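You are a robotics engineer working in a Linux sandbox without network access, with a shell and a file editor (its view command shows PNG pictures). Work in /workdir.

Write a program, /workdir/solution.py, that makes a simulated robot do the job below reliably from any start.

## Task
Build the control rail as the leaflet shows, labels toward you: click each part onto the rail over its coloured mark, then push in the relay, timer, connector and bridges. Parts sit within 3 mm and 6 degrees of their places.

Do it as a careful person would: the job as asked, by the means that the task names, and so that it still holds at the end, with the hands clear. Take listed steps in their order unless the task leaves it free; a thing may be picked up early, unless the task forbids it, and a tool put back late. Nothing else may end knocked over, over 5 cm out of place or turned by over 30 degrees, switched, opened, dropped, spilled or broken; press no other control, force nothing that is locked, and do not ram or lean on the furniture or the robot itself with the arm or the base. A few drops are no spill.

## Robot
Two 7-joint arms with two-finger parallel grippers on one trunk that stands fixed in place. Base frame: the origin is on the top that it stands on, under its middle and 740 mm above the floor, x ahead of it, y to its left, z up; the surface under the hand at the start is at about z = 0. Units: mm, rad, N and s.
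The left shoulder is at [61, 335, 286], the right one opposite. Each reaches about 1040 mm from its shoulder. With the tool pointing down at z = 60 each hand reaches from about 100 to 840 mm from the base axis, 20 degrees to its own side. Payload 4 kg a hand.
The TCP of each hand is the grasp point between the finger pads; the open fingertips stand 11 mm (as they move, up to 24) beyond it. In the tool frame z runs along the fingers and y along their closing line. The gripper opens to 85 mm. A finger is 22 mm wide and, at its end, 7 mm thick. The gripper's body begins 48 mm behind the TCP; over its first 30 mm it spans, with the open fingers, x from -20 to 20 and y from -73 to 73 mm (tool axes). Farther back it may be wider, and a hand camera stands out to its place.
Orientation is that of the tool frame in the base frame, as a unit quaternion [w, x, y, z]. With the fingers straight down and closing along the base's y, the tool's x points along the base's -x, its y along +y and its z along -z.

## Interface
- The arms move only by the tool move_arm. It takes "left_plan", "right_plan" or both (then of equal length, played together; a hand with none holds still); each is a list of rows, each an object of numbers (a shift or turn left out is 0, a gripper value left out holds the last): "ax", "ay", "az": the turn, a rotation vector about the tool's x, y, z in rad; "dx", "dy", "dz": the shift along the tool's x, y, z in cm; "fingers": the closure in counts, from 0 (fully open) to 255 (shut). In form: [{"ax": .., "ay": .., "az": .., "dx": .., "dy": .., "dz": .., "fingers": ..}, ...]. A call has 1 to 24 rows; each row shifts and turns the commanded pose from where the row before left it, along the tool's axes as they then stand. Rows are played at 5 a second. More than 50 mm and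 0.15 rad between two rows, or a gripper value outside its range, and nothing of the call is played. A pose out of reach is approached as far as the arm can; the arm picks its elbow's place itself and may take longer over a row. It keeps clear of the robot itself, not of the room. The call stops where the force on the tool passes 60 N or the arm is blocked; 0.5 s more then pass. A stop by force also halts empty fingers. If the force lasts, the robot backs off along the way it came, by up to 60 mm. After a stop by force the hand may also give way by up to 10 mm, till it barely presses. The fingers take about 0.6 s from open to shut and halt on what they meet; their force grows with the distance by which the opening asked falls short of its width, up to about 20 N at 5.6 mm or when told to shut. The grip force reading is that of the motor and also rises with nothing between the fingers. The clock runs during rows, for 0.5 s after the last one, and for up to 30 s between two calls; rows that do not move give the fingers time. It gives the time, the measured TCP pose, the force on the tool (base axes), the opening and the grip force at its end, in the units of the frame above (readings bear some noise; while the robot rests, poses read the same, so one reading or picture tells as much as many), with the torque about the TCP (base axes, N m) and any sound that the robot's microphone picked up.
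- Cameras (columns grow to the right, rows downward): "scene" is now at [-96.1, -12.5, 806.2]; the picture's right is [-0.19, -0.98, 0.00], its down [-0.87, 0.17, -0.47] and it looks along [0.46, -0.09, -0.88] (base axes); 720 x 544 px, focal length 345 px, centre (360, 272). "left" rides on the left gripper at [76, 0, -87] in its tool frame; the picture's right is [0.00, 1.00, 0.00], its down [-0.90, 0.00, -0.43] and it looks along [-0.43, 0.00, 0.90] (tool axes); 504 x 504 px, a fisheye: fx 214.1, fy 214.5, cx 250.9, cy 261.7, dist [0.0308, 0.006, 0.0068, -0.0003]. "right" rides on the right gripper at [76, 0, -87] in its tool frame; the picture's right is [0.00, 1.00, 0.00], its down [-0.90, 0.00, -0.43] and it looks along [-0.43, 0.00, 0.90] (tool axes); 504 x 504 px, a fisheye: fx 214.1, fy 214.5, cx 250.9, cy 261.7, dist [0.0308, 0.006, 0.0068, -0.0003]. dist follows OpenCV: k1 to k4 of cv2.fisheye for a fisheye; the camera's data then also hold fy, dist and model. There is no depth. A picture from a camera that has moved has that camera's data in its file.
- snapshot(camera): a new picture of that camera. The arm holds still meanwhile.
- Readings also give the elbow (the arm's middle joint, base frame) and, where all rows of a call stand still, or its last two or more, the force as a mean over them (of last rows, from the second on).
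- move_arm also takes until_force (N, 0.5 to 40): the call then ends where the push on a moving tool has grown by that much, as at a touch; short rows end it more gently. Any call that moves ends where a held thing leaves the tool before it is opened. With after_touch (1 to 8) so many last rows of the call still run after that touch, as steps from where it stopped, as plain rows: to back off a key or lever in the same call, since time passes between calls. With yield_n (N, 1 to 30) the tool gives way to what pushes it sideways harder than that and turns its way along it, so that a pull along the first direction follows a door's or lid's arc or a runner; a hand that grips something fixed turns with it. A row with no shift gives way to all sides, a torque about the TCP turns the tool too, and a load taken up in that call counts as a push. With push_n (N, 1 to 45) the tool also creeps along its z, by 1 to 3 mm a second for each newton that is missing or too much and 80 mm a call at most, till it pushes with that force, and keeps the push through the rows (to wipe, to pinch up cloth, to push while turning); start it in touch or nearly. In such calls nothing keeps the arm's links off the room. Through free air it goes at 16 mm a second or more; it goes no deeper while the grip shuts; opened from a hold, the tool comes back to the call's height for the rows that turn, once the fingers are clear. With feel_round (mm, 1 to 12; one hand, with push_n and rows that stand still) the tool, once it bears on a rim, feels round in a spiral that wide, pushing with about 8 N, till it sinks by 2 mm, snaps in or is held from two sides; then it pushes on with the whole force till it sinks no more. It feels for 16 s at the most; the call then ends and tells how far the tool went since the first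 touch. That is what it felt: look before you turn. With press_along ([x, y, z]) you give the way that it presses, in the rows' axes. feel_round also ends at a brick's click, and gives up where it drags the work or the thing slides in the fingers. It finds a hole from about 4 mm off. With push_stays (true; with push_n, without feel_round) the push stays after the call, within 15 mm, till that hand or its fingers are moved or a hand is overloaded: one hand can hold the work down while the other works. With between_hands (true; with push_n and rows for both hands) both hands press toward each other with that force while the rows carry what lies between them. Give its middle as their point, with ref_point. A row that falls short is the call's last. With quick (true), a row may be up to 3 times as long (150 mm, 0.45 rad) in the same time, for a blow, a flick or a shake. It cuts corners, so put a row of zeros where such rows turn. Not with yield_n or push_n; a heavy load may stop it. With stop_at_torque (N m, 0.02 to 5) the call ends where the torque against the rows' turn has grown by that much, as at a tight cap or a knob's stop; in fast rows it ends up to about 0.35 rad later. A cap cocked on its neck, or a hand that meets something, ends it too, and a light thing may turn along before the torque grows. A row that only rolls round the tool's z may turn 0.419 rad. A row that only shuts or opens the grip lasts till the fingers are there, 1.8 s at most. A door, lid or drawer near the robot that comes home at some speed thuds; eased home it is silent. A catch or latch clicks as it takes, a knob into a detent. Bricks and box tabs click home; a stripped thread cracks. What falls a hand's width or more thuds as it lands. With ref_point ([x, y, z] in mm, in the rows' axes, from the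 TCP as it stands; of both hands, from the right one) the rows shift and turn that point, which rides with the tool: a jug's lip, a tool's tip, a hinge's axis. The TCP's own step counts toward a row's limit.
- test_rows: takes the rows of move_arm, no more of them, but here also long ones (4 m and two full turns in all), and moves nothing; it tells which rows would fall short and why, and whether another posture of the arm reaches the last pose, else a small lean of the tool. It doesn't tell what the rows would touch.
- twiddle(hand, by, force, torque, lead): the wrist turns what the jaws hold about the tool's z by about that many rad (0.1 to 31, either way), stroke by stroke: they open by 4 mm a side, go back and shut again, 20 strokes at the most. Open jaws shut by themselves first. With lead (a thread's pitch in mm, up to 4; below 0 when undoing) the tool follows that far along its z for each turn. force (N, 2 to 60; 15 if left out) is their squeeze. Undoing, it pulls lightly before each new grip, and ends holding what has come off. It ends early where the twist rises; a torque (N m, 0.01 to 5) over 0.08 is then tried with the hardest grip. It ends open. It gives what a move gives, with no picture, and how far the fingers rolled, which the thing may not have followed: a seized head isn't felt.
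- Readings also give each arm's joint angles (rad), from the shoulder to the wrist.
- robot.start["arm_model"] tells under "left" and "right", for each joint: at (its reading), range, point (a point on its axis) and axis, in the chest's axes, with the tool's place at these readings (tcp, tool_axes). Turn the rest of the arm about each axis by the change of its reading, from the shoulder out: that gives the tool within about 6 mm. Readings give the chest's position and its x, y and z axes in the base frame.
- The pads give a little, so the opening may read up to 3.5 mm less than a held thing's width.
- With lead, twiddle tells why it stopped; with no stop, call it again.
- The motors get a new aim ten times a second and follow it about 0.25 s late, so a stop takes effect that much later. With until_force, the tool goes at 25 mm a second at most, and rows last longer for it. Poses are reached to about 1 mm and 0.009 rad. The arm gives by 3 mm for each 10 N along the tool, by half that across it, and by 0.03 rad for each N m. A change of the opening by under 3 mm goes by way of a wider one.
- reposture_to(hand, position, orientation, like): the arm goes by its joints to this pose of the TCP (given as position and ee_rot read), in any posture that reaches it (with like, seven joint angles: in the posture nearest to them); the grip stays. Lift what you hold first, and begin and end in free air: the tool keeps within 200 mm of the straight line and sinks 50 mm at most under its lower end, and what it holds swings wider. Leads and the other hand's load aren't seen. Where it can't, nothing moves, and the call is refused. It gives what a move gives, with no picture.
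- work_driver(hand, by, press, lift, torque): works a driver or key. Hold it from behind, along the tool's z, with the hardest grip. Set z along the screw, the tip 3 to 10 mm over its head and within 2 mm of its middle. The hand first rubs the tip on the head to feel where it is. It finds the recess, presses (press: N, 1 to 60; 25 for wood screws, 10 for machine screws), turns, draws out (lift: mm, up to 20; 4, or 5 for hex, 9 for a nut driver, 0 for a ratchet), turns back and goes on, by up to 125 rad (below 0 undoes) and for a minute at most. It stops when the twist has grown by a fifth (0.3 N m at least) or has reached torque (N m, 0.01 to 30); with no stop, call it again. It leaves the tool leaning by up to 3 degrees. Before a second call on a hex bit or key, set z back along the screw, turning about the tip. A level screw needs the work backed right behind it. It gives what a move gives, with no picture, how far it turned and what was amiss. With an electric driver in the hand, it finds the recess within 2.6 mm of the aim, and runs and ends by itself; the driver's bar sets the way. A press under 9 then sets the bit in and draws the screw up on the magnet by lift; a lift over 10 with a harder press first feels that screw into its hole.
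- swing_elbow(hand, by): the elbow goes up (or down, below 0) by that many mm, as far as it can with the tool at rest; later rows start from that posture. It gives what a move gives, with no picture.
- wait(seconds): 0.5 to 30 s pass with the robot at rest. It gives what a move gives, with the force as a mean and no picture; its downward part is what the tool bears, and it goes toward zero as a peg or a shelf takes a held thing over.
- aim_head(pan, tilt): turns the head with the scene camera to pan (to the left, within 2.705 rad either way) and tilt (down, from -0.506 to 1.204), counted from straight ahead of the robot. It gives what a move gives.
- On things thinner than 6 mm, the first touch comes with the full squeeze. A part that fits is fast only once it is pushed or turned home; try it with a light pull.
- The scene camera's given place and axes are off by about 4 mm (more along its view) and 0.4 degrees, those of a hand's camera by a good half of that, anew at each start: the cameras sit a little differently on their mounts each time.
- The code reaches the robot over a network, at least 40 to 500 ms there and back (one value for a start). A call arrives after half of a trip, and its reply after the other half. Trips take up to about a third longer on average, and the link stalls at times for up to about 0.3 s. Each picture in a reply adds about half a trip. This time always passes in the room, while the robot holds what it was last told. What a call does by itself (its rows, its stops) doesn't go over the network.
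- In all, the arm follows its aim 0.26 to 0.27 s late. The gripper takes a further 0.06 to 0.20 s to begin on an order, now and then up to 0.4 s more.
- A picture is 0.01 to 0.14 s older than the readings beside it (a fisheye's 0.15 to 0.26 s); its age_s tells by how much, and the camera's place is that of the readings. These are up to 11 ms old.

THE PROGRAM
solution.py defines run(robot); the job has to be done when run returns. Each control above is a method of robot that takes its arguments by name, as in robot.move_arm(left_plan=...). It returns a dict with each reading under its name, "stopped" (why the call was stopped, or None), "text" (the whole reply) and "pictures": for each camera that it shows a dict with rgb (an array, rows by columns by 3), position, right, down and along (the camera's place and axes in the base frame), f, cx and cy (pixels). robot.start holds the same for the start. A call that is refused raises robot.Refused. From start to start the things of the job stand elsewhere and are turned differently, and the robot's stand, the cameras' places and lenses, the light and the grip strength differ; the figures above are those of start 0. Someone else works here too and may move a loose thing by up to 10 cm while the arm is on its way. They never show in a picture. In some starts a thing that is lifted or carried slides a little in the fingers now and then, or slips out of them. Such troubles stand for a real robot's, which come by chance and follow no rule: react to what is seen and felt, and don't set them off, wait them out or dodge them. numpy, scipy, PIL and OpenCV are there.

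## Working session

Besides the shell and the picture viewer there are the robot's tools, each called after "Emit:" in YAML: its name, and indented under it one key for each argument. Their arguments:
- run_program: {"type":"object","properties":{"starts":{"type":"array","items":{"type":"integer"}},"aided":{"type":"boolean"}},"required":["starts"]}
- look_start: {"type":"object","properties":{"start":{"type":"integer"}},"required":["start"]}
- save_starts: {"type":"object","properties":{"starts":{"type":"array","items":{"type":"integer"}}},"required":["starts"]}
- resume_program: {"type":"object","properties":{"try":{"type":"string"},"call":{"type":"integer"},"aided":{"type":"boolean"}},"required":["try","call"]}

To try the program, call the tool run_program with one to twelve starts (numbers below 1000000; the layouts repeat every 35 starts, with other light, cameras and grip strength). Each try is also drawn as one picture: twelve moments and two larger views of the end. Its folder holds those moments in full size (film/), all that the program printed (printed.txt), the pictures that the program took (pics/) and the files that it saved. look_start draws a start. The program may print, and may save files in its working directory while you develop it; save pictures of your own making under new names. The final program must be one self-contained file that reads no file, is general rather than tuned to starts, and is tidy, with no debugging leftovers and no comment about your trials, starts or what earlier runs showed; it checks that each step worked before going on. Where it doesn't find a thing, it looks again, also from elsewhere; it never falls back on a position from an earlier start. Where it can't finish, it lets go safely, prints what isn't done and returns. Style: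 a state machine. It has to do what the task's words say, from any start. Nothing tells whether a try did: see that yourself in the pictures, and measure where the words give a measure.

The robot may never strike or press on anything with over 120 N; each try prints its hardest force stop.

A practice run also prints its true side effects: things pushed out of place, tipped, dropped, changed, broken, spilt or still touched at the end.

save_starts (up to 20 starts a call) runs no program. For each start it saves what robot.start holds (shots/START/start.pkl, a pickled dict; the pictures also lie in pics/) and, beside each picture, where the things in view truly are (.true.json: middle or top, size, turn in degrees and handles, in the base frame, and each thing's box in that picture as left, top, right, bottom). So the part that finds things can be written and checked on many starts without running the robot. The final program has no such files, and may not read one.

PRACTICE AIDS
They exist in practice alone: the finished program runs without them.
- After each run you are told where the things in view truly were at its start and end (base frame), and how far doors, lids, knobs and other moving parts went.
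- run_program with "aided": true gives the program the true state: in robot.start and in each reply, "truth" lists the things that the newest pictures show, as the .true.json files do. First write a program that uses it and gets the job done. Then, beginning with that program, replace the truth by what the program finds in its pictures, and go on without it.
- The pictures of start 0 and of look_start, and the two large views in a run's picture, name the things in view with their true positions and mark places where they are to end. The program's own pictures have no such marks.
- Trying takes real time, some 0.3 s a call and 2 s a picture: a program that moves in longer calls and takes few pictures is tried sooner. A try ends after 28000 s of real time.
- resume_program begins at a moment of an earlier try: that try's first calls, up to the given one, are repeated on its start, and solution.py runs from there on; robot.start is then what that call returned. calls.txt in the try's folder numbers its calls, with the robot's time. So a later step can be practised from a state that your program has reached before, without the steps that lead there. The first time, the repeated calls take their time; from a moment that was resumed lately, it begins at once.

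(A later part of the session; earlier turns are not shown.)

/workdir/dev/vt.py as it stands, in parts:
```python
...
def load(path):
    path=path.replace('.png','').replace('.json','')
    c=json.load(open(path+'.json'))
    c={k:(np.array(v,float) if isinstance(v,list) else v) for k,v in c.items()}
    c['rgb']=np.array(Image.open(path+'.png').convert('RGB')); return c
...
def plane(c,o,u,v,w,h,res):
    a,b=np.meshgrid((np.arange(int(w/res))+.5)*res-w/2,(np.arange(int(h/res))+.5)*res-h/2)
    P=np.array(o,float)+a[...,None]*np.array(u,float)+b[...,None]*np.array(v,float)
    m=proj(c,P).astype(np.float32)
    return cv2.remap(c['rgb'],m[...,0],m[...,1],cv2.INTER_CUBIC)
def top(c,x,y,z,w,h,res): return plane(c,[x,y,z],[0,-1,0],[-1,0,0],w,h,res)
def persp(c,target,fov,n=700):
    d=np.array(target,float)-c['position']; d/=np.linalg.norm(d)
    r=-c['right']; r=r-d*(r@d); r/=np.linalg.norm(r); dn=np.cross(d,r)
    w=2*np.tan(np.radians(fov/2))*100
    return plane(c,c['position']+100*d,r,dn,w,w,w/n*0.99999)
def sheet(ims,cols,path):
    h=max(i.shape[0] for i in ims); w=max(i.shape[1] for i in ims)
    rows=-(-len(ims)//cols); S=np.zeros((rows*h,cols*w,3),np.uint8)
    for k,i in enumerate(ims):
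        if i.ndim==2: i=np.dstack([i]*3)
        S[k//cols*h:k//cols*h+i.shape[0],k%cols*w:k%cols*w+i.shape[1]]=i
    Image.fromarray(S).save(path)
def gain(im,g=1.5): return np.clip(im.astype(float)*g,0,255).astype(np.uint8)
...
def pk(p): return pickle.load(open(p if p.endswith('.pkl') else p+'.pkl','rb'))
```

Emit:
run_program:
  starts: [0]
  aided: true

```text
start 0: the program ran to its end; ended at 349 s after 246 calls; force stops 0; side effects: none; picture: runs/006_start0/film.png
truly, at the start (base frame, mm): red bridge middle [204.0, 44.0, 5.0], turned 40.0 degrees; red bridge middle [221.0, -127.0, 5.0], turned -22.0 degrees; blue bridge middle [297.0, 101.0, 5.0], turned -19.0 degrees; power supply middle [559.0, -338.0, 28.0], turned 161.0 degrees; circuit breaker middle [210.0, -528.0, 32.0], turned -61.0 degrees; black relay socket middle [525.0, -505.0, 14.0], turned 105.0 degrees; teal timer socket middle [435.0, -514.0, 14.0], turned 66.0 degrees; grey rail terminal middle [410.0, 74.0, 23.0], turned -44.0 degrees; grey rail terminal middle [418.0, 0.0, 23.0], turned 57.0 degrees; grey rail terminal middle [58.0, 147.0, 23.0], turned 50.0 degrees; grey rail terminal middle [517.0, 315.0, 23.0], turned -43.0 degrees; blue rail terminal middle [459.0, -74.0, 23.0], turned -11.0 degrees; blue rail terminal middle [431.0, 367.0, 23.0], turned 151.0 degrees; green rail terminal middle [328.0, 405.0, 23.0], turned 170.0 degrees; green rail terminal middle [166.0, 227.0, 23.0], turned -102.0 degrees; end stop middle [549.0, 191.0, 19.0], turned 48.0 degrees
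truly, at the end (base frame, mm): red bridge middle [204.0, 44.0, 5.0], turned 40.0 degrees; red bridge middle [221.0, -127.0, 5.0], turned -22.0 degrees; blue bridge middle [297.0, 101.0, 5.0], turned -19.0 degrees; power supply middle [559.0, -337.0, 28.0], turned 161.0 degrees; circuit breaker middle [210.0, -528.0, 32.0], turned -61.0 degrees; black relay socket middle [525.0, -505.0, 14.0], turned 105.0 degrees; teal timer socket middle [435.0, -514.0, 14.0], turned 66.0 degrees; grey rail terminal middle [410.0, 74.0, 23.0], turned -44.0 degrees; grey rail terminal middle [417.0, 1.0, 23.0], turned 57.0 degrees; grey rail terminal middle [58.0, 147.0, 23.0], turned 50.0 degrees; grey rail terminal middle [517.0, 315.0, 23.0], turned -43.0 degrees; blue rail terminal middle [459.0, -74.0, 23.0], turned -11.0 degrees; blue rail terminal middle [431.0, 367.0, 23.0], turned 151.0 degrees; green rail terminal middle [328.0, 405.0, 23.0], turned 170.0 degrees; green rail terminal middle [166.0, 227.0, 23.0], turned -102.0 degrees; end stop middle [549.0, 191.0, 19.0], turned 48.0 degrees
commanded pose is now the measured one
go right [ 210 -528  200] -> [ 318.3 -211.3  235.5] rot err 1.5394 t 290.9 F [0.2, 0.1, 0.4] gap 0.0
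STOP stopped in row 2 (right hand): the arm was blocked (forearm on something outside); the commanded pose is now the measured one
go right [ 210.  -528.    72.5] -> [ 312.3 -222.8  229.1] rot err 1.4778 t 293.1 F [0.5, 0.3, -0.8] gap 0.0
grip 63 64.4 0.1 294.8
STOP stopped in row 3 (right hand): the arm was blocked (forearm on something outside); the commanded pose is now the measured one
go right [ 210 -528  160] -> [ 305.7 -238.3  225.5] rot err 1.3995 t 296.8 F [1.3, 0.3, -0.1] gap 64.4
grip 75 60.6 0.1 298.0
go right [418   0 160] -> [417.5   1.5 158.9] rot err 0.0083 t 300.2 F [0.9, 0.7, -0.6] gap 60.6
go right [418   0  81] -> [4.199e+02 2.000e-01 8.060e+01] rot err 0.0100 t 301.4 F [-0.4, 0.0, -0.4] gap 60.6
go right [418.    0.   55.5] -> [418.1   0.   56. ] rot err 0.0045 t 304.2 F [0.7, 0.5, -0.4] gap 60.6
hardest press of base, trunk or arm so far: 72 N | stops so far: 17
grip 255 35.7 19.5 306.1
go right [418   0 200] -> [416.7  -0.6 200.7] rot err 0.0021 t 309.6 F [0.2, -0.5, 0.0] gap 35.7
go right [400.  20. 260.] -> [400.   19.3 261.8] rot err 0.0076 t 316.0 F [-0.8, -0.4, -0.8] gap 35.7
grip 255 0.0 16.4 317.0
go left [505.  155.  222.5] -> [504.4 155.8 223. ] rot err 0.0028 t 318.2 F [-0.1, -0.2, 0.0] gap 0.0
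go left [505.   35.  222.5] -> [505.3  32.7 223.3] rot err 0.0028 t 319.6 F [0.5, -0.5, -0.2] gap 0.0
hardest press of base, trunk or arm so far: 72 N | stops so far: 17
go right [400.  20. 260.] -> [400.2  19.7 259.7] rot err 0.0024 t 323.4 F [0.1, 0.2, 0.3] gap 35.7
go right [400.  20. 260.] -> [399.1  20.4 259.9] rot err 0.0060 t 327.1 F [0.1, -0.2, -0.3] gap 35.7
go right [400.  20. 260.] -> [400.7  19.7 259.9] rot err 0.0040 t 330.9 F [0.0, -0.1, -0.2] gap 35.7
go right [400.  20. 260.] -> [400.4  19.5 260.1] rot err 0.0077 t 334.6 F [0.2, -0.8, 0.3] gap 35.7
go right [400.  20. 260.] -> [398.9  19.9 260.4] rot err 0.0078 t 338.2 F [0.4, 0.6, 0.1] gap 35.7
go left [505.  235.  222.5] -> [504.6 236.6 221.6] rot err 0.0028 t 341.7 F [-0.2, 0.2, 0.1] gap 0.0
go right [418   0 200] -> [4.184e+02 4.000e-01 2.003e+02] rot err 0.0050 t 343.9 F [0.1, -0.3, -0.5] gap 35.7
go right [418.   0.  56.] -> [418.    1.3  56.2] rot err 0.0075 t 345.6 F [1.0, 0.3, 2.7] gap 35.7
grip 75 59.9 0.0 347.0
go right [418   0 160] -> [4.184e+02 2.000e-01 1.595e+02] rot err 0.0045 t 348.6 F [-0.1, -0.3, 0.7] gap 59.9
```

```bash
cd /workdir; cut -c1-260 runs/006_start0/printed.txt | grep -v "^go .*rot err 0.00" | head -120
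```

```text
[ 0.9  0.7 -0.1] 
[ 1.9  0.5 -1.1] 
[ 1.7  0.1 -1. ] 
[ 1.4  0.8 -1.3] 
[ 1.4  1.3 -1.3] 
[ 1.5  0.8 -0.8] 
[ 1.3  0.9 -0.8] 
[ 1.9  1.2 -0.8] 
grip 0 85.1 0.0 19.7
STOP stopped in row 10 (right hand): the force on the tool changed by as much as was asked; the commanded pose now lies on the row's line, as far along as the tool got
touch 85 [150.3, -19.9, 11.0] [0.3, -0.3, 0.8] 85.1 stopped in row 10 (right hand): the force on the tool changed by as much as was asked; the commanded pose now lies on the row's line, as far along as the tool got stopped in row 10 (right hand): the force on 
  wait [150.3, -19.8, 11.0] [0.6, -0.1, 0.1]
  push [150.4, -19.8, 10.9] [-1.3, -0.6, 5.3] 85.1 
  push [150.3, -19.8, 10.8] [0.5, 0.5, 8.4] 85.7 
  push [150.3, -19.8, 10.8] [0.4, 0.2, 11.3] 85.7 
  back [150.3, -19.8, 10.9] [0.2, -1.2, 5.3] 85.7 
  back [151.4, -19.8, 11.7] [0.7, -0.1, -1.1] 85.3 
grip 87 56.7 0.1 35.5
STOP stopped in row 7 (right hand): the force on the tool changed by as much as was asked; the commanded pose now lies on the row's line, as far along as the tool got
touch 56 [149.7, -20.1, 19.6] [1.0, -0.3, 1.0] 56.4 stopped in row 7 (right hand): the force on the tool changed by as much as was asked; the commanded pose now lies on the row's line, as far along as the tool got stopped in row 7 (right hand): the force on th
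  wait [149.5, -20.0, 19.6] [0.3, -0.4, 2.1]
  push [149.6, -20.0, 19.5] [-0.4, -0.2, 2.5] 56.5 
  push [149.4, -20.0, 19.3] [-0.4, -1.2, 8.0] 56.8 
  push [149.3, -20.0, 19.3] [0.8, -2.1, 11.2] 57.6 
STOP stopped in row 3 (right hand): the held thing left the tool; the commanded pose is now the measured one
  back [149.6, -20.3, 19.6] [-0.6, 0.9, 0.4] 56.0 stopped in row 3 (right hand): the held thing left the tool; the commanded pose is now the measured one
  back [149.7, -20.2, 22.8] [0.0, 0.8, 0.1] 56.0 
grip 153 34.0 0.0 50.5
STOP stopped in row 6 (right hand): the force on the tool changed by as much as was asked; the commanded pose now lies on the row's line, as far along as the tool got
touch 34 [149.7, -20.7, 23.2] [0.5, -0.7, 0.8] 34.0 stopped in row 6 (right hand): the force on the tool changed by as much as was asked; the commanded pose now lies on the row's line, as far along as the tool got stopped in row 6 (right hand): the force on th
  wait [149.7, -20.5, 23.2] [0.1, -0.2, 0.4]
  push [149.7, -20.5, 23.2] [1.1, -1.5, 2.9] 34.0 
  push [149.7, -20.5, 23.1] [0.1, -1.2, 8.6] 34.0 
  push [149.6, -20.5, 23.1] [-0.2, -2.5, 10.8] 34.0 
  back [149.7, -20.5, 23.2] [0.4, -1.3, 5.3] 34.0 
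  back [149.7, -20.8, 24.2] [-0.4, 0.4, -0.2] 34.0 
grip 219 12.1 0.1 64.7
STOP stopped in row 5 (right hand): the force on the tool changed by as much as was asked; the commanded pose now lies on the row's line, as far along as the tool got
touch 12 [150.5, -20.9, 24.4] [-0.7, -0.5, 0.8] 12.1 stopped in row 5 (right hand): the force on the tool changed by as much as was asked; the commanded pose now lies on the row's line, as far along as the tool got stopped in row 5 (right hand): the force on t
  wait [150.5, -20.7, 24.4] [-0.3, -0.6, 1.1]
  push [150.5, -20.7, 24.4] [0.6, -0.4, 3.4] 12.1 
  push [150.5, -20.7, 24.4] [-0.1, -0.9, 8.8] 12.1 
  push [150.4, -20.7, 24.3] [0.9, -2.2, 10.4] 12.1 
  back [150.5, -20.7, 24.4] [0.5, -0.4, 3.8] 12.1 
  back [150.5, -20.5, 26.1] [0.1, -0.3, 0.5] 12.1 
grip 0 85.0 0.1 79.3
grip 15 80.4 0.0 85.5
go right [ 559 -338   91] -> [ 559.5 -336.    90.2] rot err 0.0103 t 88.5 F [0.1, -0.2, 0.1] gap 80.4

grip 255 55.9 20.0 93.3
grip 255 0.0 16.3 103.1

grip 15 80.4 0.1 137.9
grip 15 80.4 0.0 140.4
STOP stopped in row 7 (right hand): the arm was blocked (upper arm on something outside); the commanded pose is now the measured one
go right [ 525 -505  160] -> [ 536.2 -448.6  158.3] rot err 0.3164 t 143.2 F [0.6, -0.5, 0.3] gap 80.4
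STOP stopped in row 3 (right hand): the arm was blocked (upper arm on something outside); the commanded pose is now the measured one
go right [ 525 -505   63] -> [ 533.7 -465.7  129.6] rot err 0.2251 t 144.4 F [-0.6, 0.7, -0.3] gap 80.4
STOP stopped in row 3 (right hand): the arm was blocked (upper arm on something outside); the commanded pose is now the measured one
go right [ 525.  -505.    34.2] -> [ 536.3 -470.9  113.2] rot err 0.1797 t 148.3 F [-0.8, -0.1, -0.3] gap 80.4
the right upper arm leant on something, up to 65 N | hardest press of base, trunk or arm so far: 64 N | stops so far: 3 | stopped in row 3 (right hand): the arm was blocked (upper arm on something outside); the commanded pose is now the measured one
grip 255 0.0 16.3 149.9
go right [400.  20. 260.] -> [401.3  20.  257.6] rot err 0.0122 t 158.3 F [0.0, 0.2, 0.5] gap 0.0
grip 255 0.0 16.0 159.4
hardest press of base, trunk or arm so far: 64 N | stops so far: 3
STOP stopped in row 13 (right hand): the arm was blocked (upper arm on something outside); the commanded pose is now the measured one
go right [ 525 -505  200] -> [ 468.1 -255.6  228.3] rot err 1.3534 t 187.4 F [-0.6, -0.3, 0.7] gap 0.0
STOP stopped in row 3 (right hand): the arm was blocked (upper arm on something outside); the commanded pose is now the measured one
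go right [ 525.  -505.    34.7] -> [ 470.2 -260.7  216.3] rot err 1.2918 t 188.6 F [-0.5, -1.1, 0.2] gap 0.0
grip 15 80.4 0.1 190.3
STOP stopped in row 3 (right hand): the arm was blocked (upper arm on something outside); the commanded pose is now the measured one
go right [ 525 -505  160] -> [ 472.  -265.5  211.8] rot err 1.2387 t 191.5 F [0.0, -0.1, -0.4] gap 80.4
grip 15 80.4 0.0 192.5
STOP stopped in row 2 (right hand): the arm was blocked (upper arm on something outside); the commanded pose is now the measured one
go right [ 435 -514  160] -> [ 471.  -271.5  215.6] rot err 1.2786 t 193.6 F [-0.5, 0.2, 0.2] gap 80.4
STOP stopped in row 2 (right hand): the arm was blocked (upper arm on something outside); the commanded pose is now the measured one
go right [ 435 -514   63] -> [ 469.2 -265.2  213.1] rot err 1.1846 t 195.6 F [-0.6, -0.2, 0.4] gap 80.4
STOP stopped in row 3 (right hand): the arm was blocked (upper arm on something outside); the commanded pose is now the measured one
go right [ 435.  -514.    34.2] -> [ 466.7 -268.6  200.8] rot err 1.0952 t 199.3 F [0.0, 0.0, 0.2] gap 80.4
the right upper arm leant on something, up to 64 N | hardest press of base, trunk or arm so far: 64 N | stops so far: 9 | stopped in row 3 (right hand): the arm was blocked (upper arm on something outside); the commanded pose is now the measured one
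grip 255 0.0 15.3 201.1
STOP stopped in row 2 (right hand): the arm was blocked (upper arm on something outside); the commanded pose is now the measured one
go right [ 435 -514  200] -> [ 464.3 -275.2  202.3] rot err 0.9957 t 205.0 F [0.2, 0.3, -0.9] gap 0.0
grip 255 0.0 16.1 211.2
hardest press of base, trunk or arm so far: 64 N | stops so far: 10
go right [ 435 -514  200] -> [ 422.8 -312.7  221.8] rot err 0.3049 t 238.6 F [0.4, -0.6, -0.5] gap 0.0
go right [ 435.  -514.    34.7] -> [ 421.1 -318.5  215.4] rot err 0.2846 t 239.6 F [-1.0, -0.2, 0.2] gap 0.0
grip 15 80.4 0.1 241.2
go right [ 435 -514  160] -> [ 420.1 -322.5  213.6] rot err 0.2818 t 242.2 F [0.0, 0.9, -0.3] gap 80.4
grip 63 64.7 0.0 243.7
STOP stopped in row 3 (right hand): the arm was blocked (forearm on something outside); the commanded pose is now the measured one
go right [ 210 -528  160] -> [ 412.5 -326.2  210.9] rot err 2.2797 t 244.9 F [-0.3, 0.3, -0.1] gap 64.7
STOP stopped in row 2 (right hand): the arm was blocked (forearm on something outside); the commanded pose is now the measured one
go right [ 210 -528   98] -> [ 410.2 -321.8  207.7] rot err 2.2685 t 246.8 F [-1.1, 0.3, 0.3] gap 64.7
STOP stopped in row 2 (right hand): the arm was blocked (forearm on something outside); the commanded pose is now the measured one
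go right [ 210. -528.   72.] -> [ 404.9 -324.6  203.9] rot err 2.2195 t 249.7 F [0.7, -0.4, 0.3] gap 64.7
the right forearm leant on something, up to 62 N | hardest press of base, trunk or arm so far: 65 N | stops so far: 13 | stopped in row 2 (right hand): the arm was blocked (forearm on something outside); the commanded pose is now the measured one
grip 255 0.0 16.6 251.3
STOP stopped in row 2 (right hand): the arm was blocked (forearm on something outside); the commanded pose is now the measured one
go right [ 210 -528  200] -> [ 403.3 -320.7  201.6] rot err 2.2110 t 254.9 F [0.2, 0.1, -0.2] gap 0.0
grip 255 0.0 16.1 262.6
hardest press of base, trunk or arm so far: 65 N | stops so far: 14
STOP stopped in row 10 (right hand): the arm was blocked (forearm on something outside); the commanded pose is now the measured one
go right [ 210 -528  200] -> [ 318.3 -211.3  235.5] rot err 1.5394 t 290.9 F [0.2, 0.1, 0.4] gap 0.0
STOP stopped in row 2 (right hand): the arm was blocked (forearm on something outside); the commanded pose is now the measured one
go right [ 210.  -528.    72.5] -> [ 312.3 -222.8  229.1] rot err 1.4778 t 293.1 F [0.5, 0.3, -0.8] gap 0.0
grip 63 64.4 0.1 294.8
STOP stopped in row 3 (right hand): the arm was blocked (forearm on something outside); the commanded pose is now the measured one
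go right [ 210 -528  160] -> [ 305.7 -238.3  225.5] rot err 1.3995 t 296.8 F [1.3, 0.3, -0.1] gap 64.4
grip 75 60.6 0.1 298.0
go right [418   0  81] -> [4.199e+02 2.000e-01 8.060e+01] rot err 0.0100 t 301.4 F [-0.4, 0.0, -0.4] gap 60.6
hardest press of base, trunk or arm so far: 72 N | stops so far: 17
grip 255 35.7 19.5 306.1
grip 255 0.0 16.4 317.0
hardest press of base, trunk or arm so far: 72 N | stops so far: 17
grip 75 59.9 0.0 347.0
```

View /workdir/runs/006_start0/film.png

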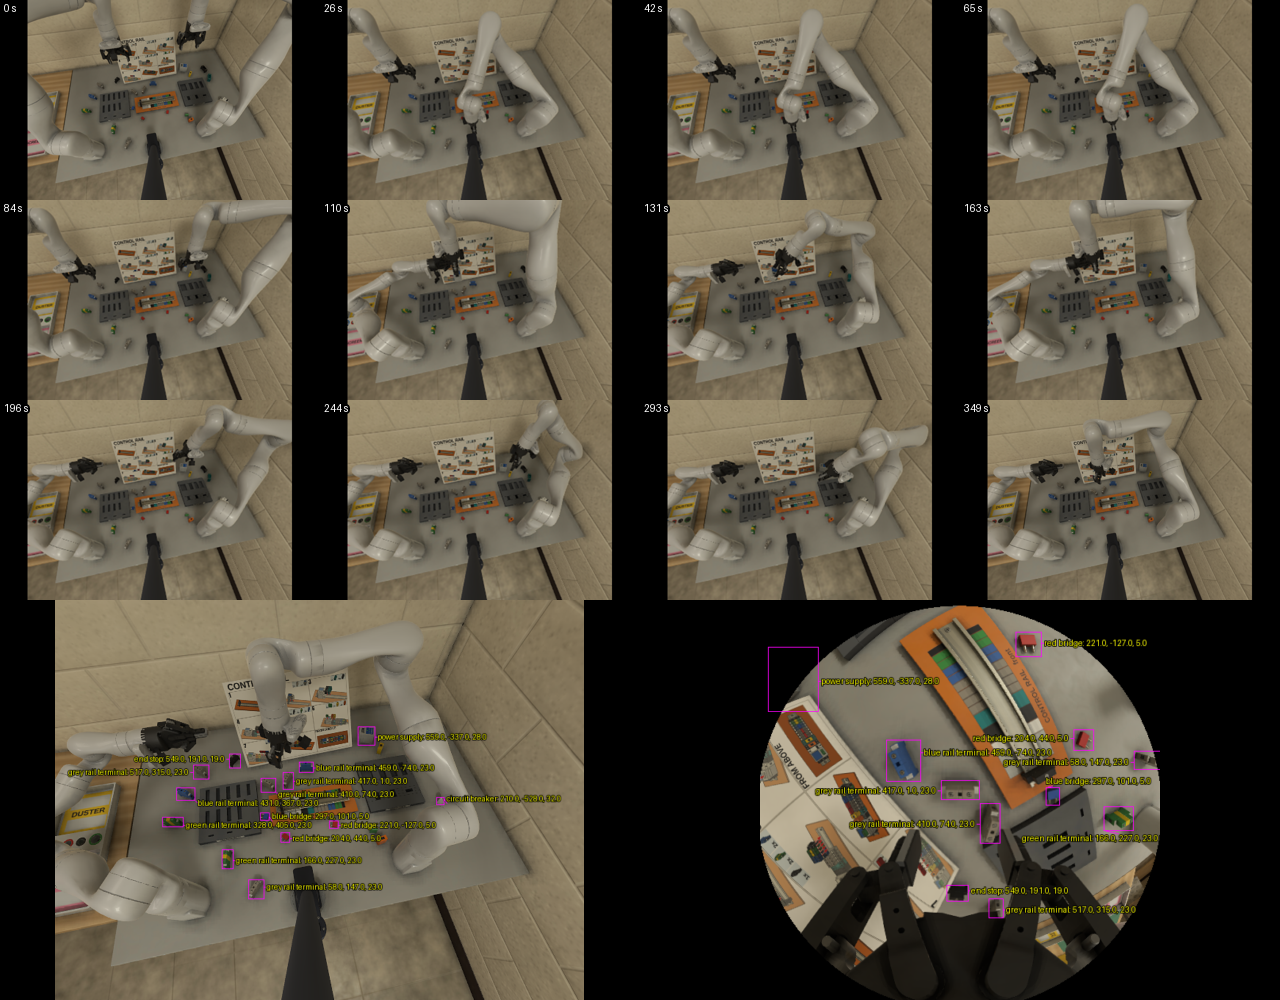

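```bash
cd /workdir/dev; python3 -c "
from vt import *
ims=[]
for n in ('psu','grey'):
    for k in range(6):
        c=pk('../runs/006_start0/%s_s%d'%(n,k))
        c2=dict(c); c2['right']=np.array([1.,0,0])
        ims.append(gain(persp(c2,[400,20,228],50,500),1.4))
sheet(ims,3,'../v/a.png')
ims=[]
for s in range(12):
    c=load('../shots/%d/pics/000_scene'%s)
    im=top(c,300,0,0,1700,1100,3.3)
    ims.append(im)
sheet(ims,3,'../v/b.png')
"
```

```text
(no output)
```

View /workdir/v/a.png

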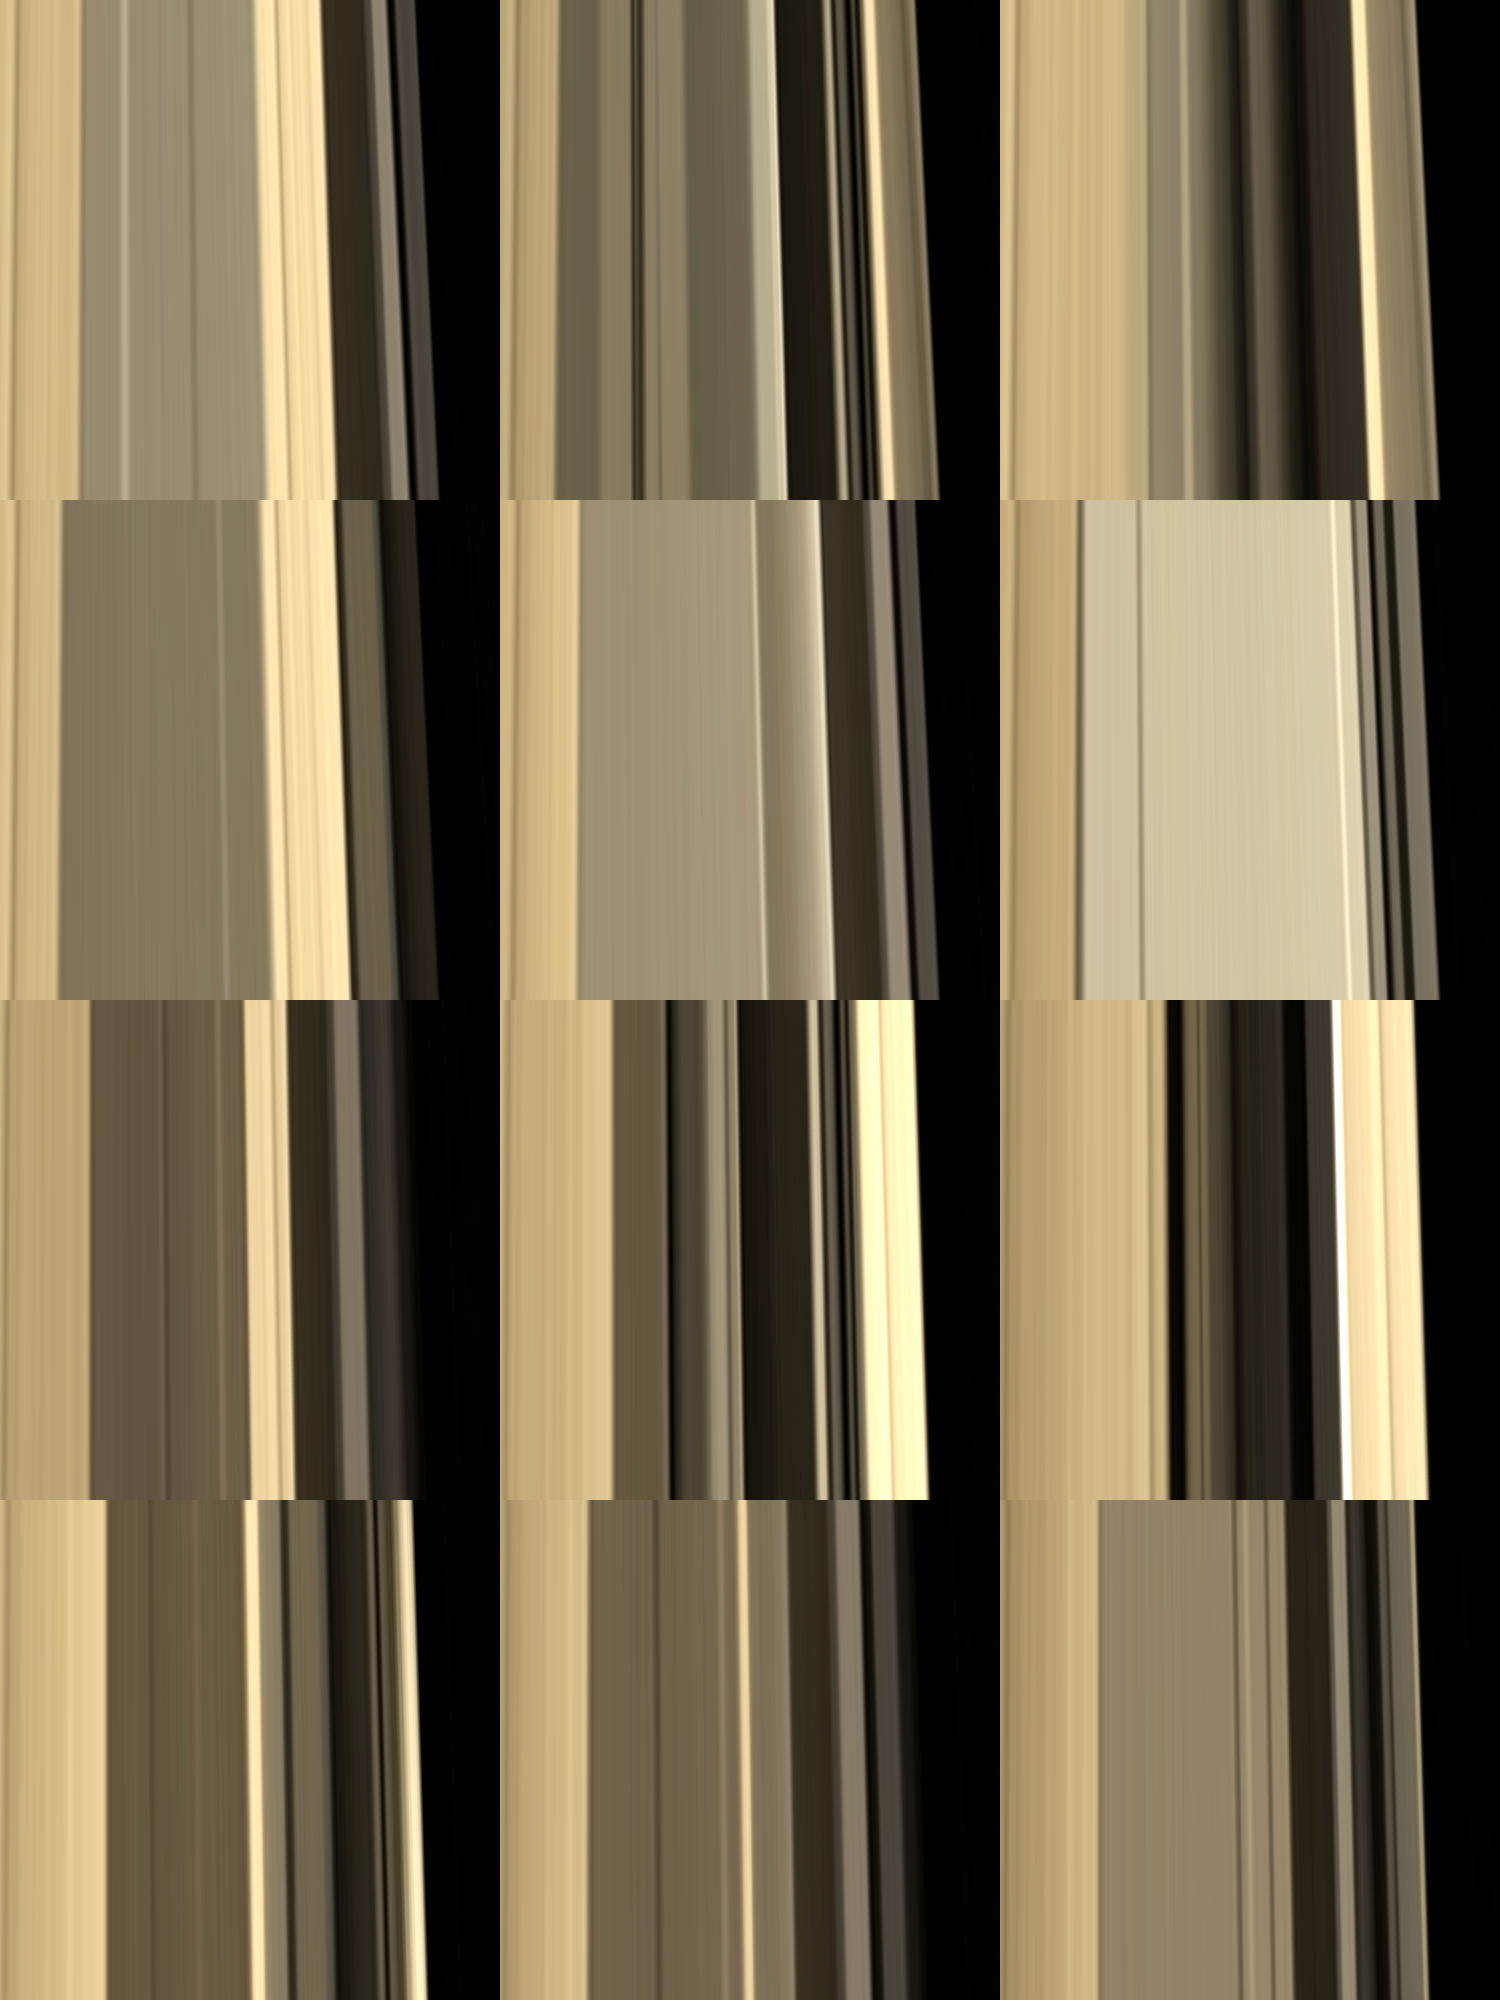

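View /workdir/v/b.png

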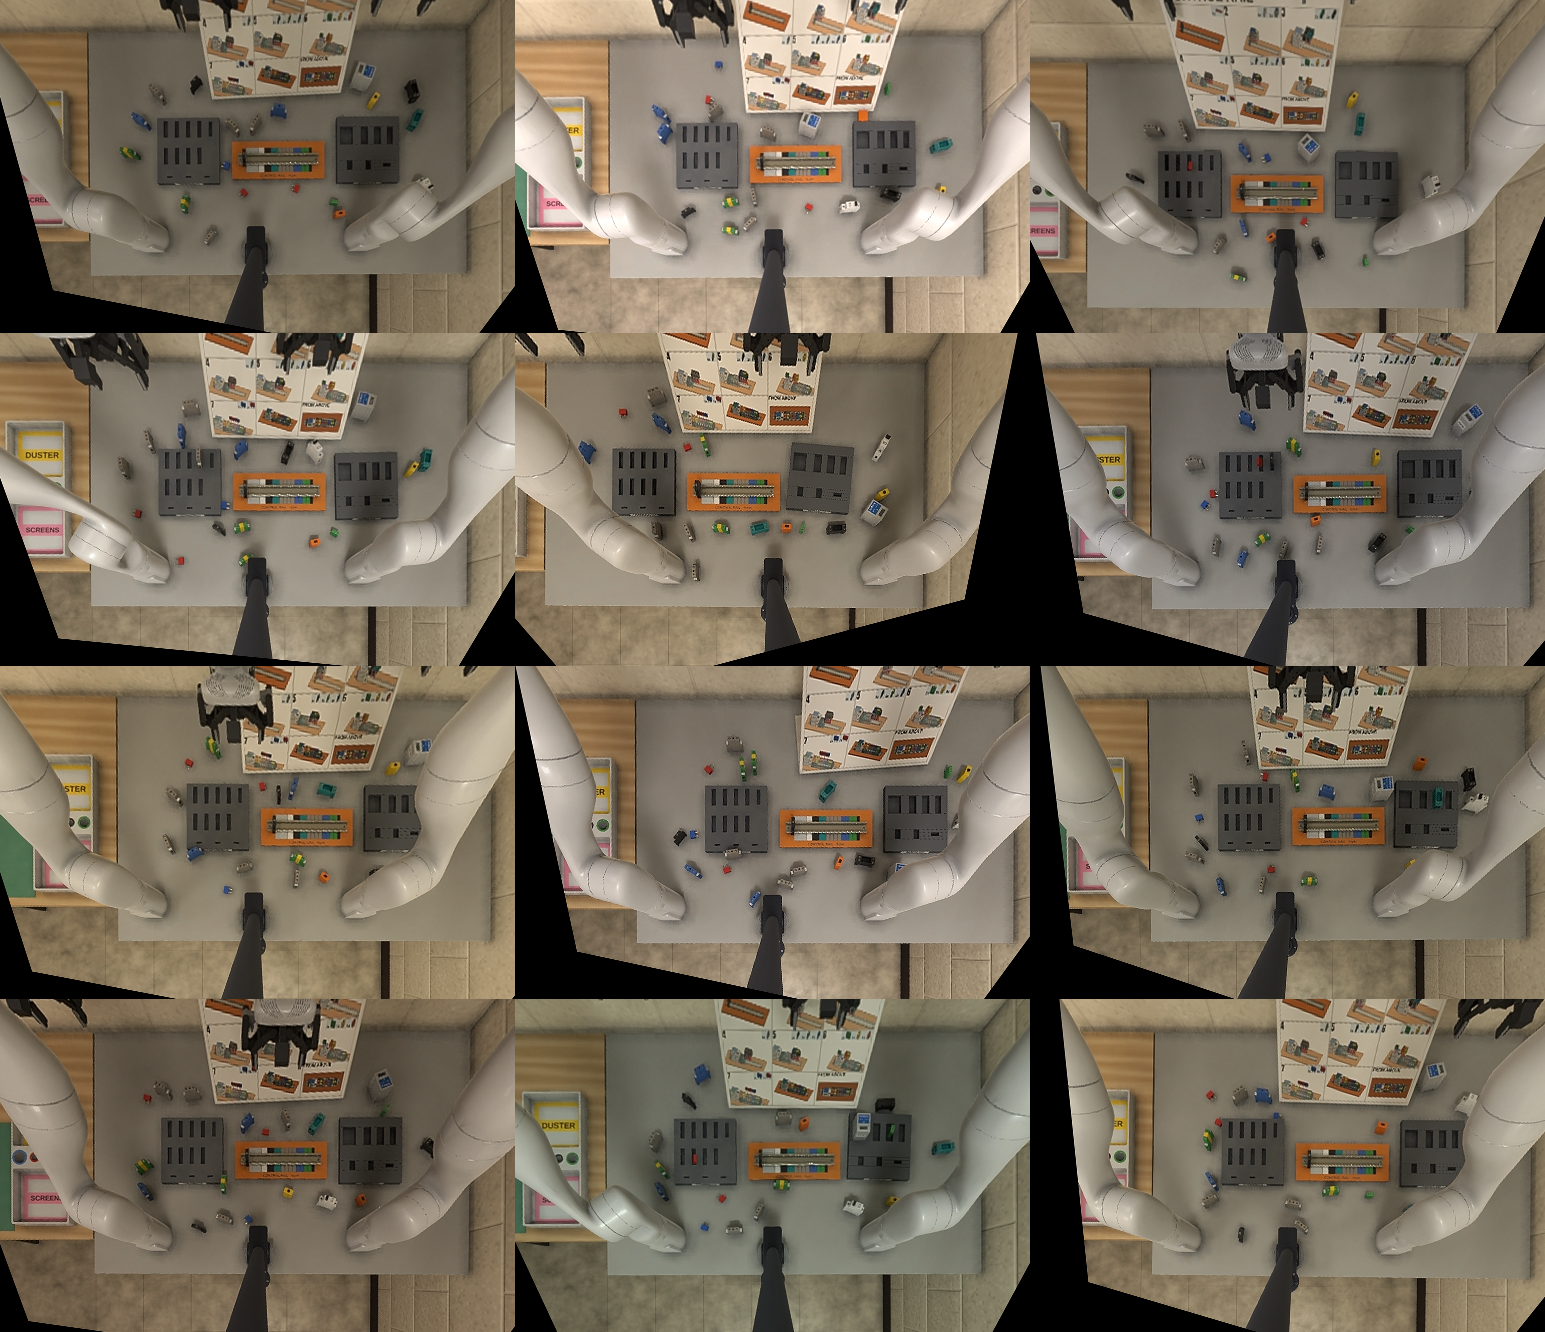

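```bash
cd /workdir/dev; cat >> vt.py <<'E'
def upr(c,target,fov,n=500):
    d=np.array(target,float)-c['position']; d/=np.linalg.norm(d)
    r=np.cross(d,[0,0,1.]); r/=np.linalg.norm(r); dn=np.cross(d,r)
    w=2*np.tan(np.radians(fov/2))*100
    return plane(c,c['position']+100*d,r,dn,w,w,w/n*0.99999)
E
python3 -c "
from vt import *
ims=[]
for n in ('psu','grey'):
    for k in (0,1,2,4,5):
        c=pk('../runs/006_start0/%s_s%d'%(n,k))
        ims.append(gain(upr(c,[400,20,228],50,380),1.4))
    ims.append(gain(cv2.resize(pk('../runs/006_start0/%s_held1'%n)['rgb'][::-1,::-1][100:340,132:372],(380,380),interpolation=cv2.INTER_CUBIC),1.3))
sheet(ims,4,'../v/a.png')
"
```

```text
(no output)
```

View /workdir/v/a.png

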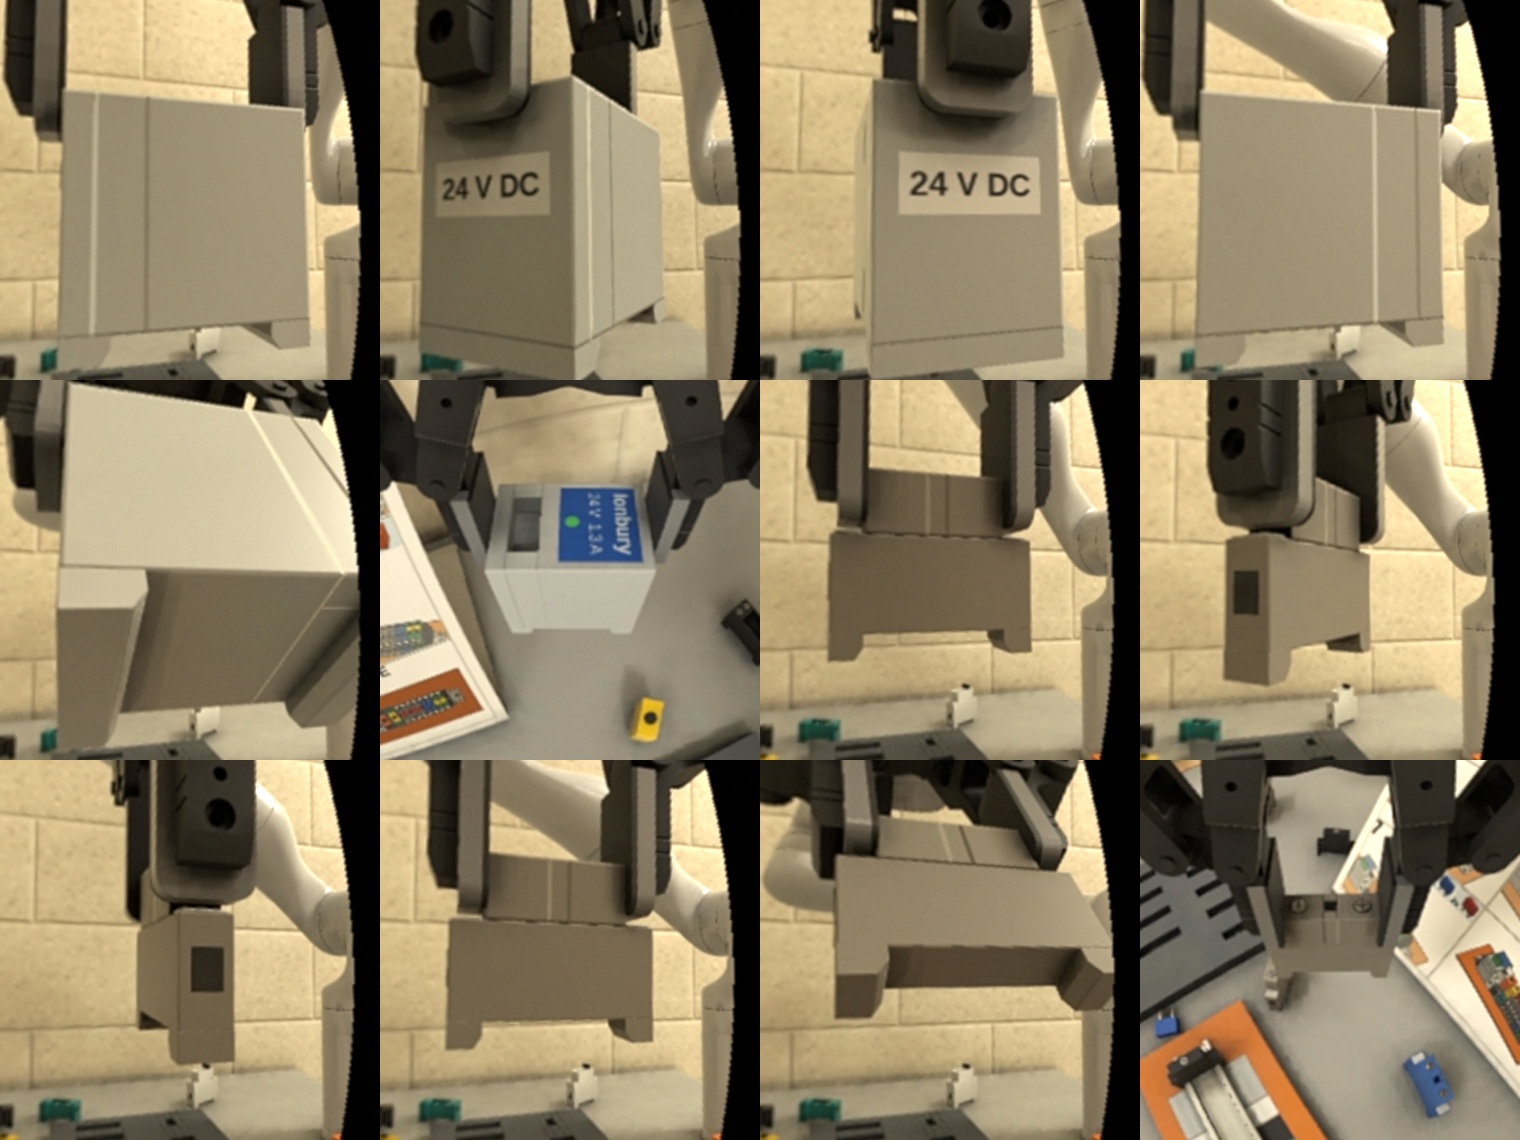

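```bash
cd /workdir/dev; cat > kin0.py <<'E'
import pickle,numpy as np
from scipy.spatial.transform import Rotation as Rot
np.set_printoptions(precision=3,suppress=True,linewidth=160)
for s in (0,2,4):
  st=pickle.load(open('../shots/%d/start.pkl'%s,'rb'))
  for h in('left','right'):
    m=st['arm_model'][h]; P=np.array(m['point']);A=np.array(m['axis']);T=np.array(m['tool_axes']).T;t=np.array(m['tcp'])
    for i in range(7):
        R=Rot.from_rotvec(-A[i]*m['at'][i]).as_matrix(); o=P[i].copy()
        P[i+1:]=(P[i+1:]-o)@R.T+o; A[i+1:]=A[i+1:]@R.T; t=R@(t-o)+o; T=R@T
    if s==0: print(h);print(np.c_[P,A]);print(t);print(T)
    else: print(h,t,P[0])
E
python3 kin0.py; python3 -c "
import pickle
for s in range(35):
    st=pickle.load(open('../shots/%d/start.pkl'%s,'rb')); p=st['pictures']
    print(s,st['left_position'],st['right_position'],st['left_joint angles'][:3],st['right_joint angles'][:3],p['scene']['position'],p['scene']['f'],p['left']['f'],p['left']['cx'],p['right']['f'],st['head pan, tilt'])
" | cut -c1-220 | head -14
```

```text
left
[[  60.     330.    -128.3      0.       0.      -1.   ]
 [  59.959  335.337    0.      -0.       1.       0.   ]
 [  59.955  341.707  210.416   -0.      -0.       1.   ]
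 [  59.997  335.393  420.816    0.       1.      -0.   ]
 [  60.007  328.995  629.17    -0.       0.       1.   ]
 [  60.024  328.871  735.176   -0.       1.      -0.   ]
 [  60.043  328.714  902.576   -0.      -0.       1.   ]]
[  60.021  328.71  1044.676]
[[-1. -0. -0.]
 [ 0. -1. -0.]
 [-0. -0.  1.]]
right
[[  60.    -330.    -128.3      0.       0.       1.   ]
 [  60.04  -335.376    0.       0.       1.       0.   ]
 [  59.957 -341.774  210.356    0.      -0.      -1.   ]
 [  59.932 -335.415  420.801    0.       1.      -0.   ]
 [  59.9   -329.027  629.237    0.      -0.      -1.   ]
 [  59.936 -328.787  735.17    -0.       1.      -0.   ]
 [  59.837 -328.632  902.57     0.      -0.      -1.   ]]
[  59.801 -328.573 1044.67 ]
[[-1.  0. -0.]
 [-0. -1.  0.]
 [-0.  0.  1.]]
left [  59.961  328.714 1044.723] [  60.   330.  -128.3]
right [  60.142 -328.669 1044.687] [  60.  -330.  -128.3]
left [  60.089  328.737 1044.622] [  60.   330.  -128.3]
right [  59.912 -328.758 1044.653] [  60.  -330.  -128.3]
0 [448.9, 100.3, 296.0] [458.1, -292.9, 315.4] [0.234, 0.393, -0.442] [-0.766, 0.62, -1.48] [-96.1 -12.5 806.2] 344.6 214.1 250.9 214.1 [-0.192, 1.079]
1 [435.4, 147.8, 291.0] [496.3, -221.7, 297.7] [-0.087, 0.374, -0.761] [-0.405, 0.562, -1.094] [-99.8  -6.3 802.1] 332.9 214.1 250.9 214.1 [-0.103, 1.143]
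2 [503.4, 295.4, 270.4] [452.9, -78.5, 349.2] [-0.614, 0.621, -1.182] [0.368, 0.393, -0.314] [-98.4   1.6 803. ] 342.9 214.1 250.9 214.1 [0.026, 1.129]
3 [371.6, 270.7, 316.2] [445.3, -114.1, 274.6] [2.115, -0.613, 1.262] [0.106, 0.408, -0.588] [-95.   -6.3 806.3] 358.5 214.1 250.9 214.1 [-0.096, 1.077]
4 [421.8, 427.5, 332.4] [375.8, -14.6, 341.7] [0.627, 0.241, 1.138] [0.77, 0.325, -0.019] [-95.4  17.1 807.8] 362.8 214.1 250.9 214.1 [0.258, 1.054]
5 [374.9, 30.7, 271.7] [465.2, -498.1, 348.4] [0.695, 0.335, -0.086] [0.218, 0.38, 0.93] [-98.9 -16.9 804.6] 346.5 214.1 250.9 214.1 [-0.271, 1.103]
6 [374.8, 30.7, 271.5] [505.0, -413.0, 294.5] [0.435, 0.372, -0.459] [0.494, 0.503, 1.094] [-96.8 -12.1 805.5] 306.1 214.1 250.9 214.1 [-0.188, 1.089]
7 [538.0, 76.0, 287.5] [462.4, -477.3, 344.3] [0.26, 0.62, -0.45] [0.297, 0.358, 0.953] [-97.5 -13.4 805.1] 366.2 214.1 250.9 214.1 [-0.211, 1.096]
8 [372.0, -56.6, 342.0] [426.3, -591.3, 347.7] [0.883, 0.449, -0.01] [-0.295, 0.344, 0.489] [-101.4  -19.4  803.1] 330.2 214.1 250.9 214.1 [-0.321, 1.127]
9 [505.7, 444.7, 255.5] [373.7, -43.6, 293.4] [0.384, 0.539, 1.025] [0.625, 0.302, -0.152] [-97.4  -8.9 804.4] 301.4 214.1 250.9 214.1 [-0.141, 1.107]
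10 [493.7, 300.1, 321.3] [450.1, -94.2, 302.1] [-0.599, 0.499, -1.084] [0.199, 0.412, -0.522] [-96.3  -2.1 804.9] 324.9 214.1 250.9 214.1 [-0.031, 1.1]
11 [539.7, 64.5, 301.4] [467.2, -417.8, 268.3] [0.305, 0.628, -0.414] [0.473, 0.394, 0.981] [-102.   -17.2  802.1] 363.7 214.1 250.9 214.1 [-0.288, 1.143]
12 [433.7, 153.1, 251.3] [483.0, -249.3, 252.0] [-0.044, 0.382, -0.672] [-0.471, 0.536, -1.026] [-104.8  -11.3  798.9] 321.2 214.1 250.9 214.1 [-0.201, 1.201]
13 [414.6, 198.4, 302.3] [436.6, -144.4, 307.4] [-0.014, 0.213, -0.45] [0.003, 0.339, -0.63] [-95.8  -7.8 805.8] 338.6 214.1 250.9 214.1 [-0.12, 1.086]
```

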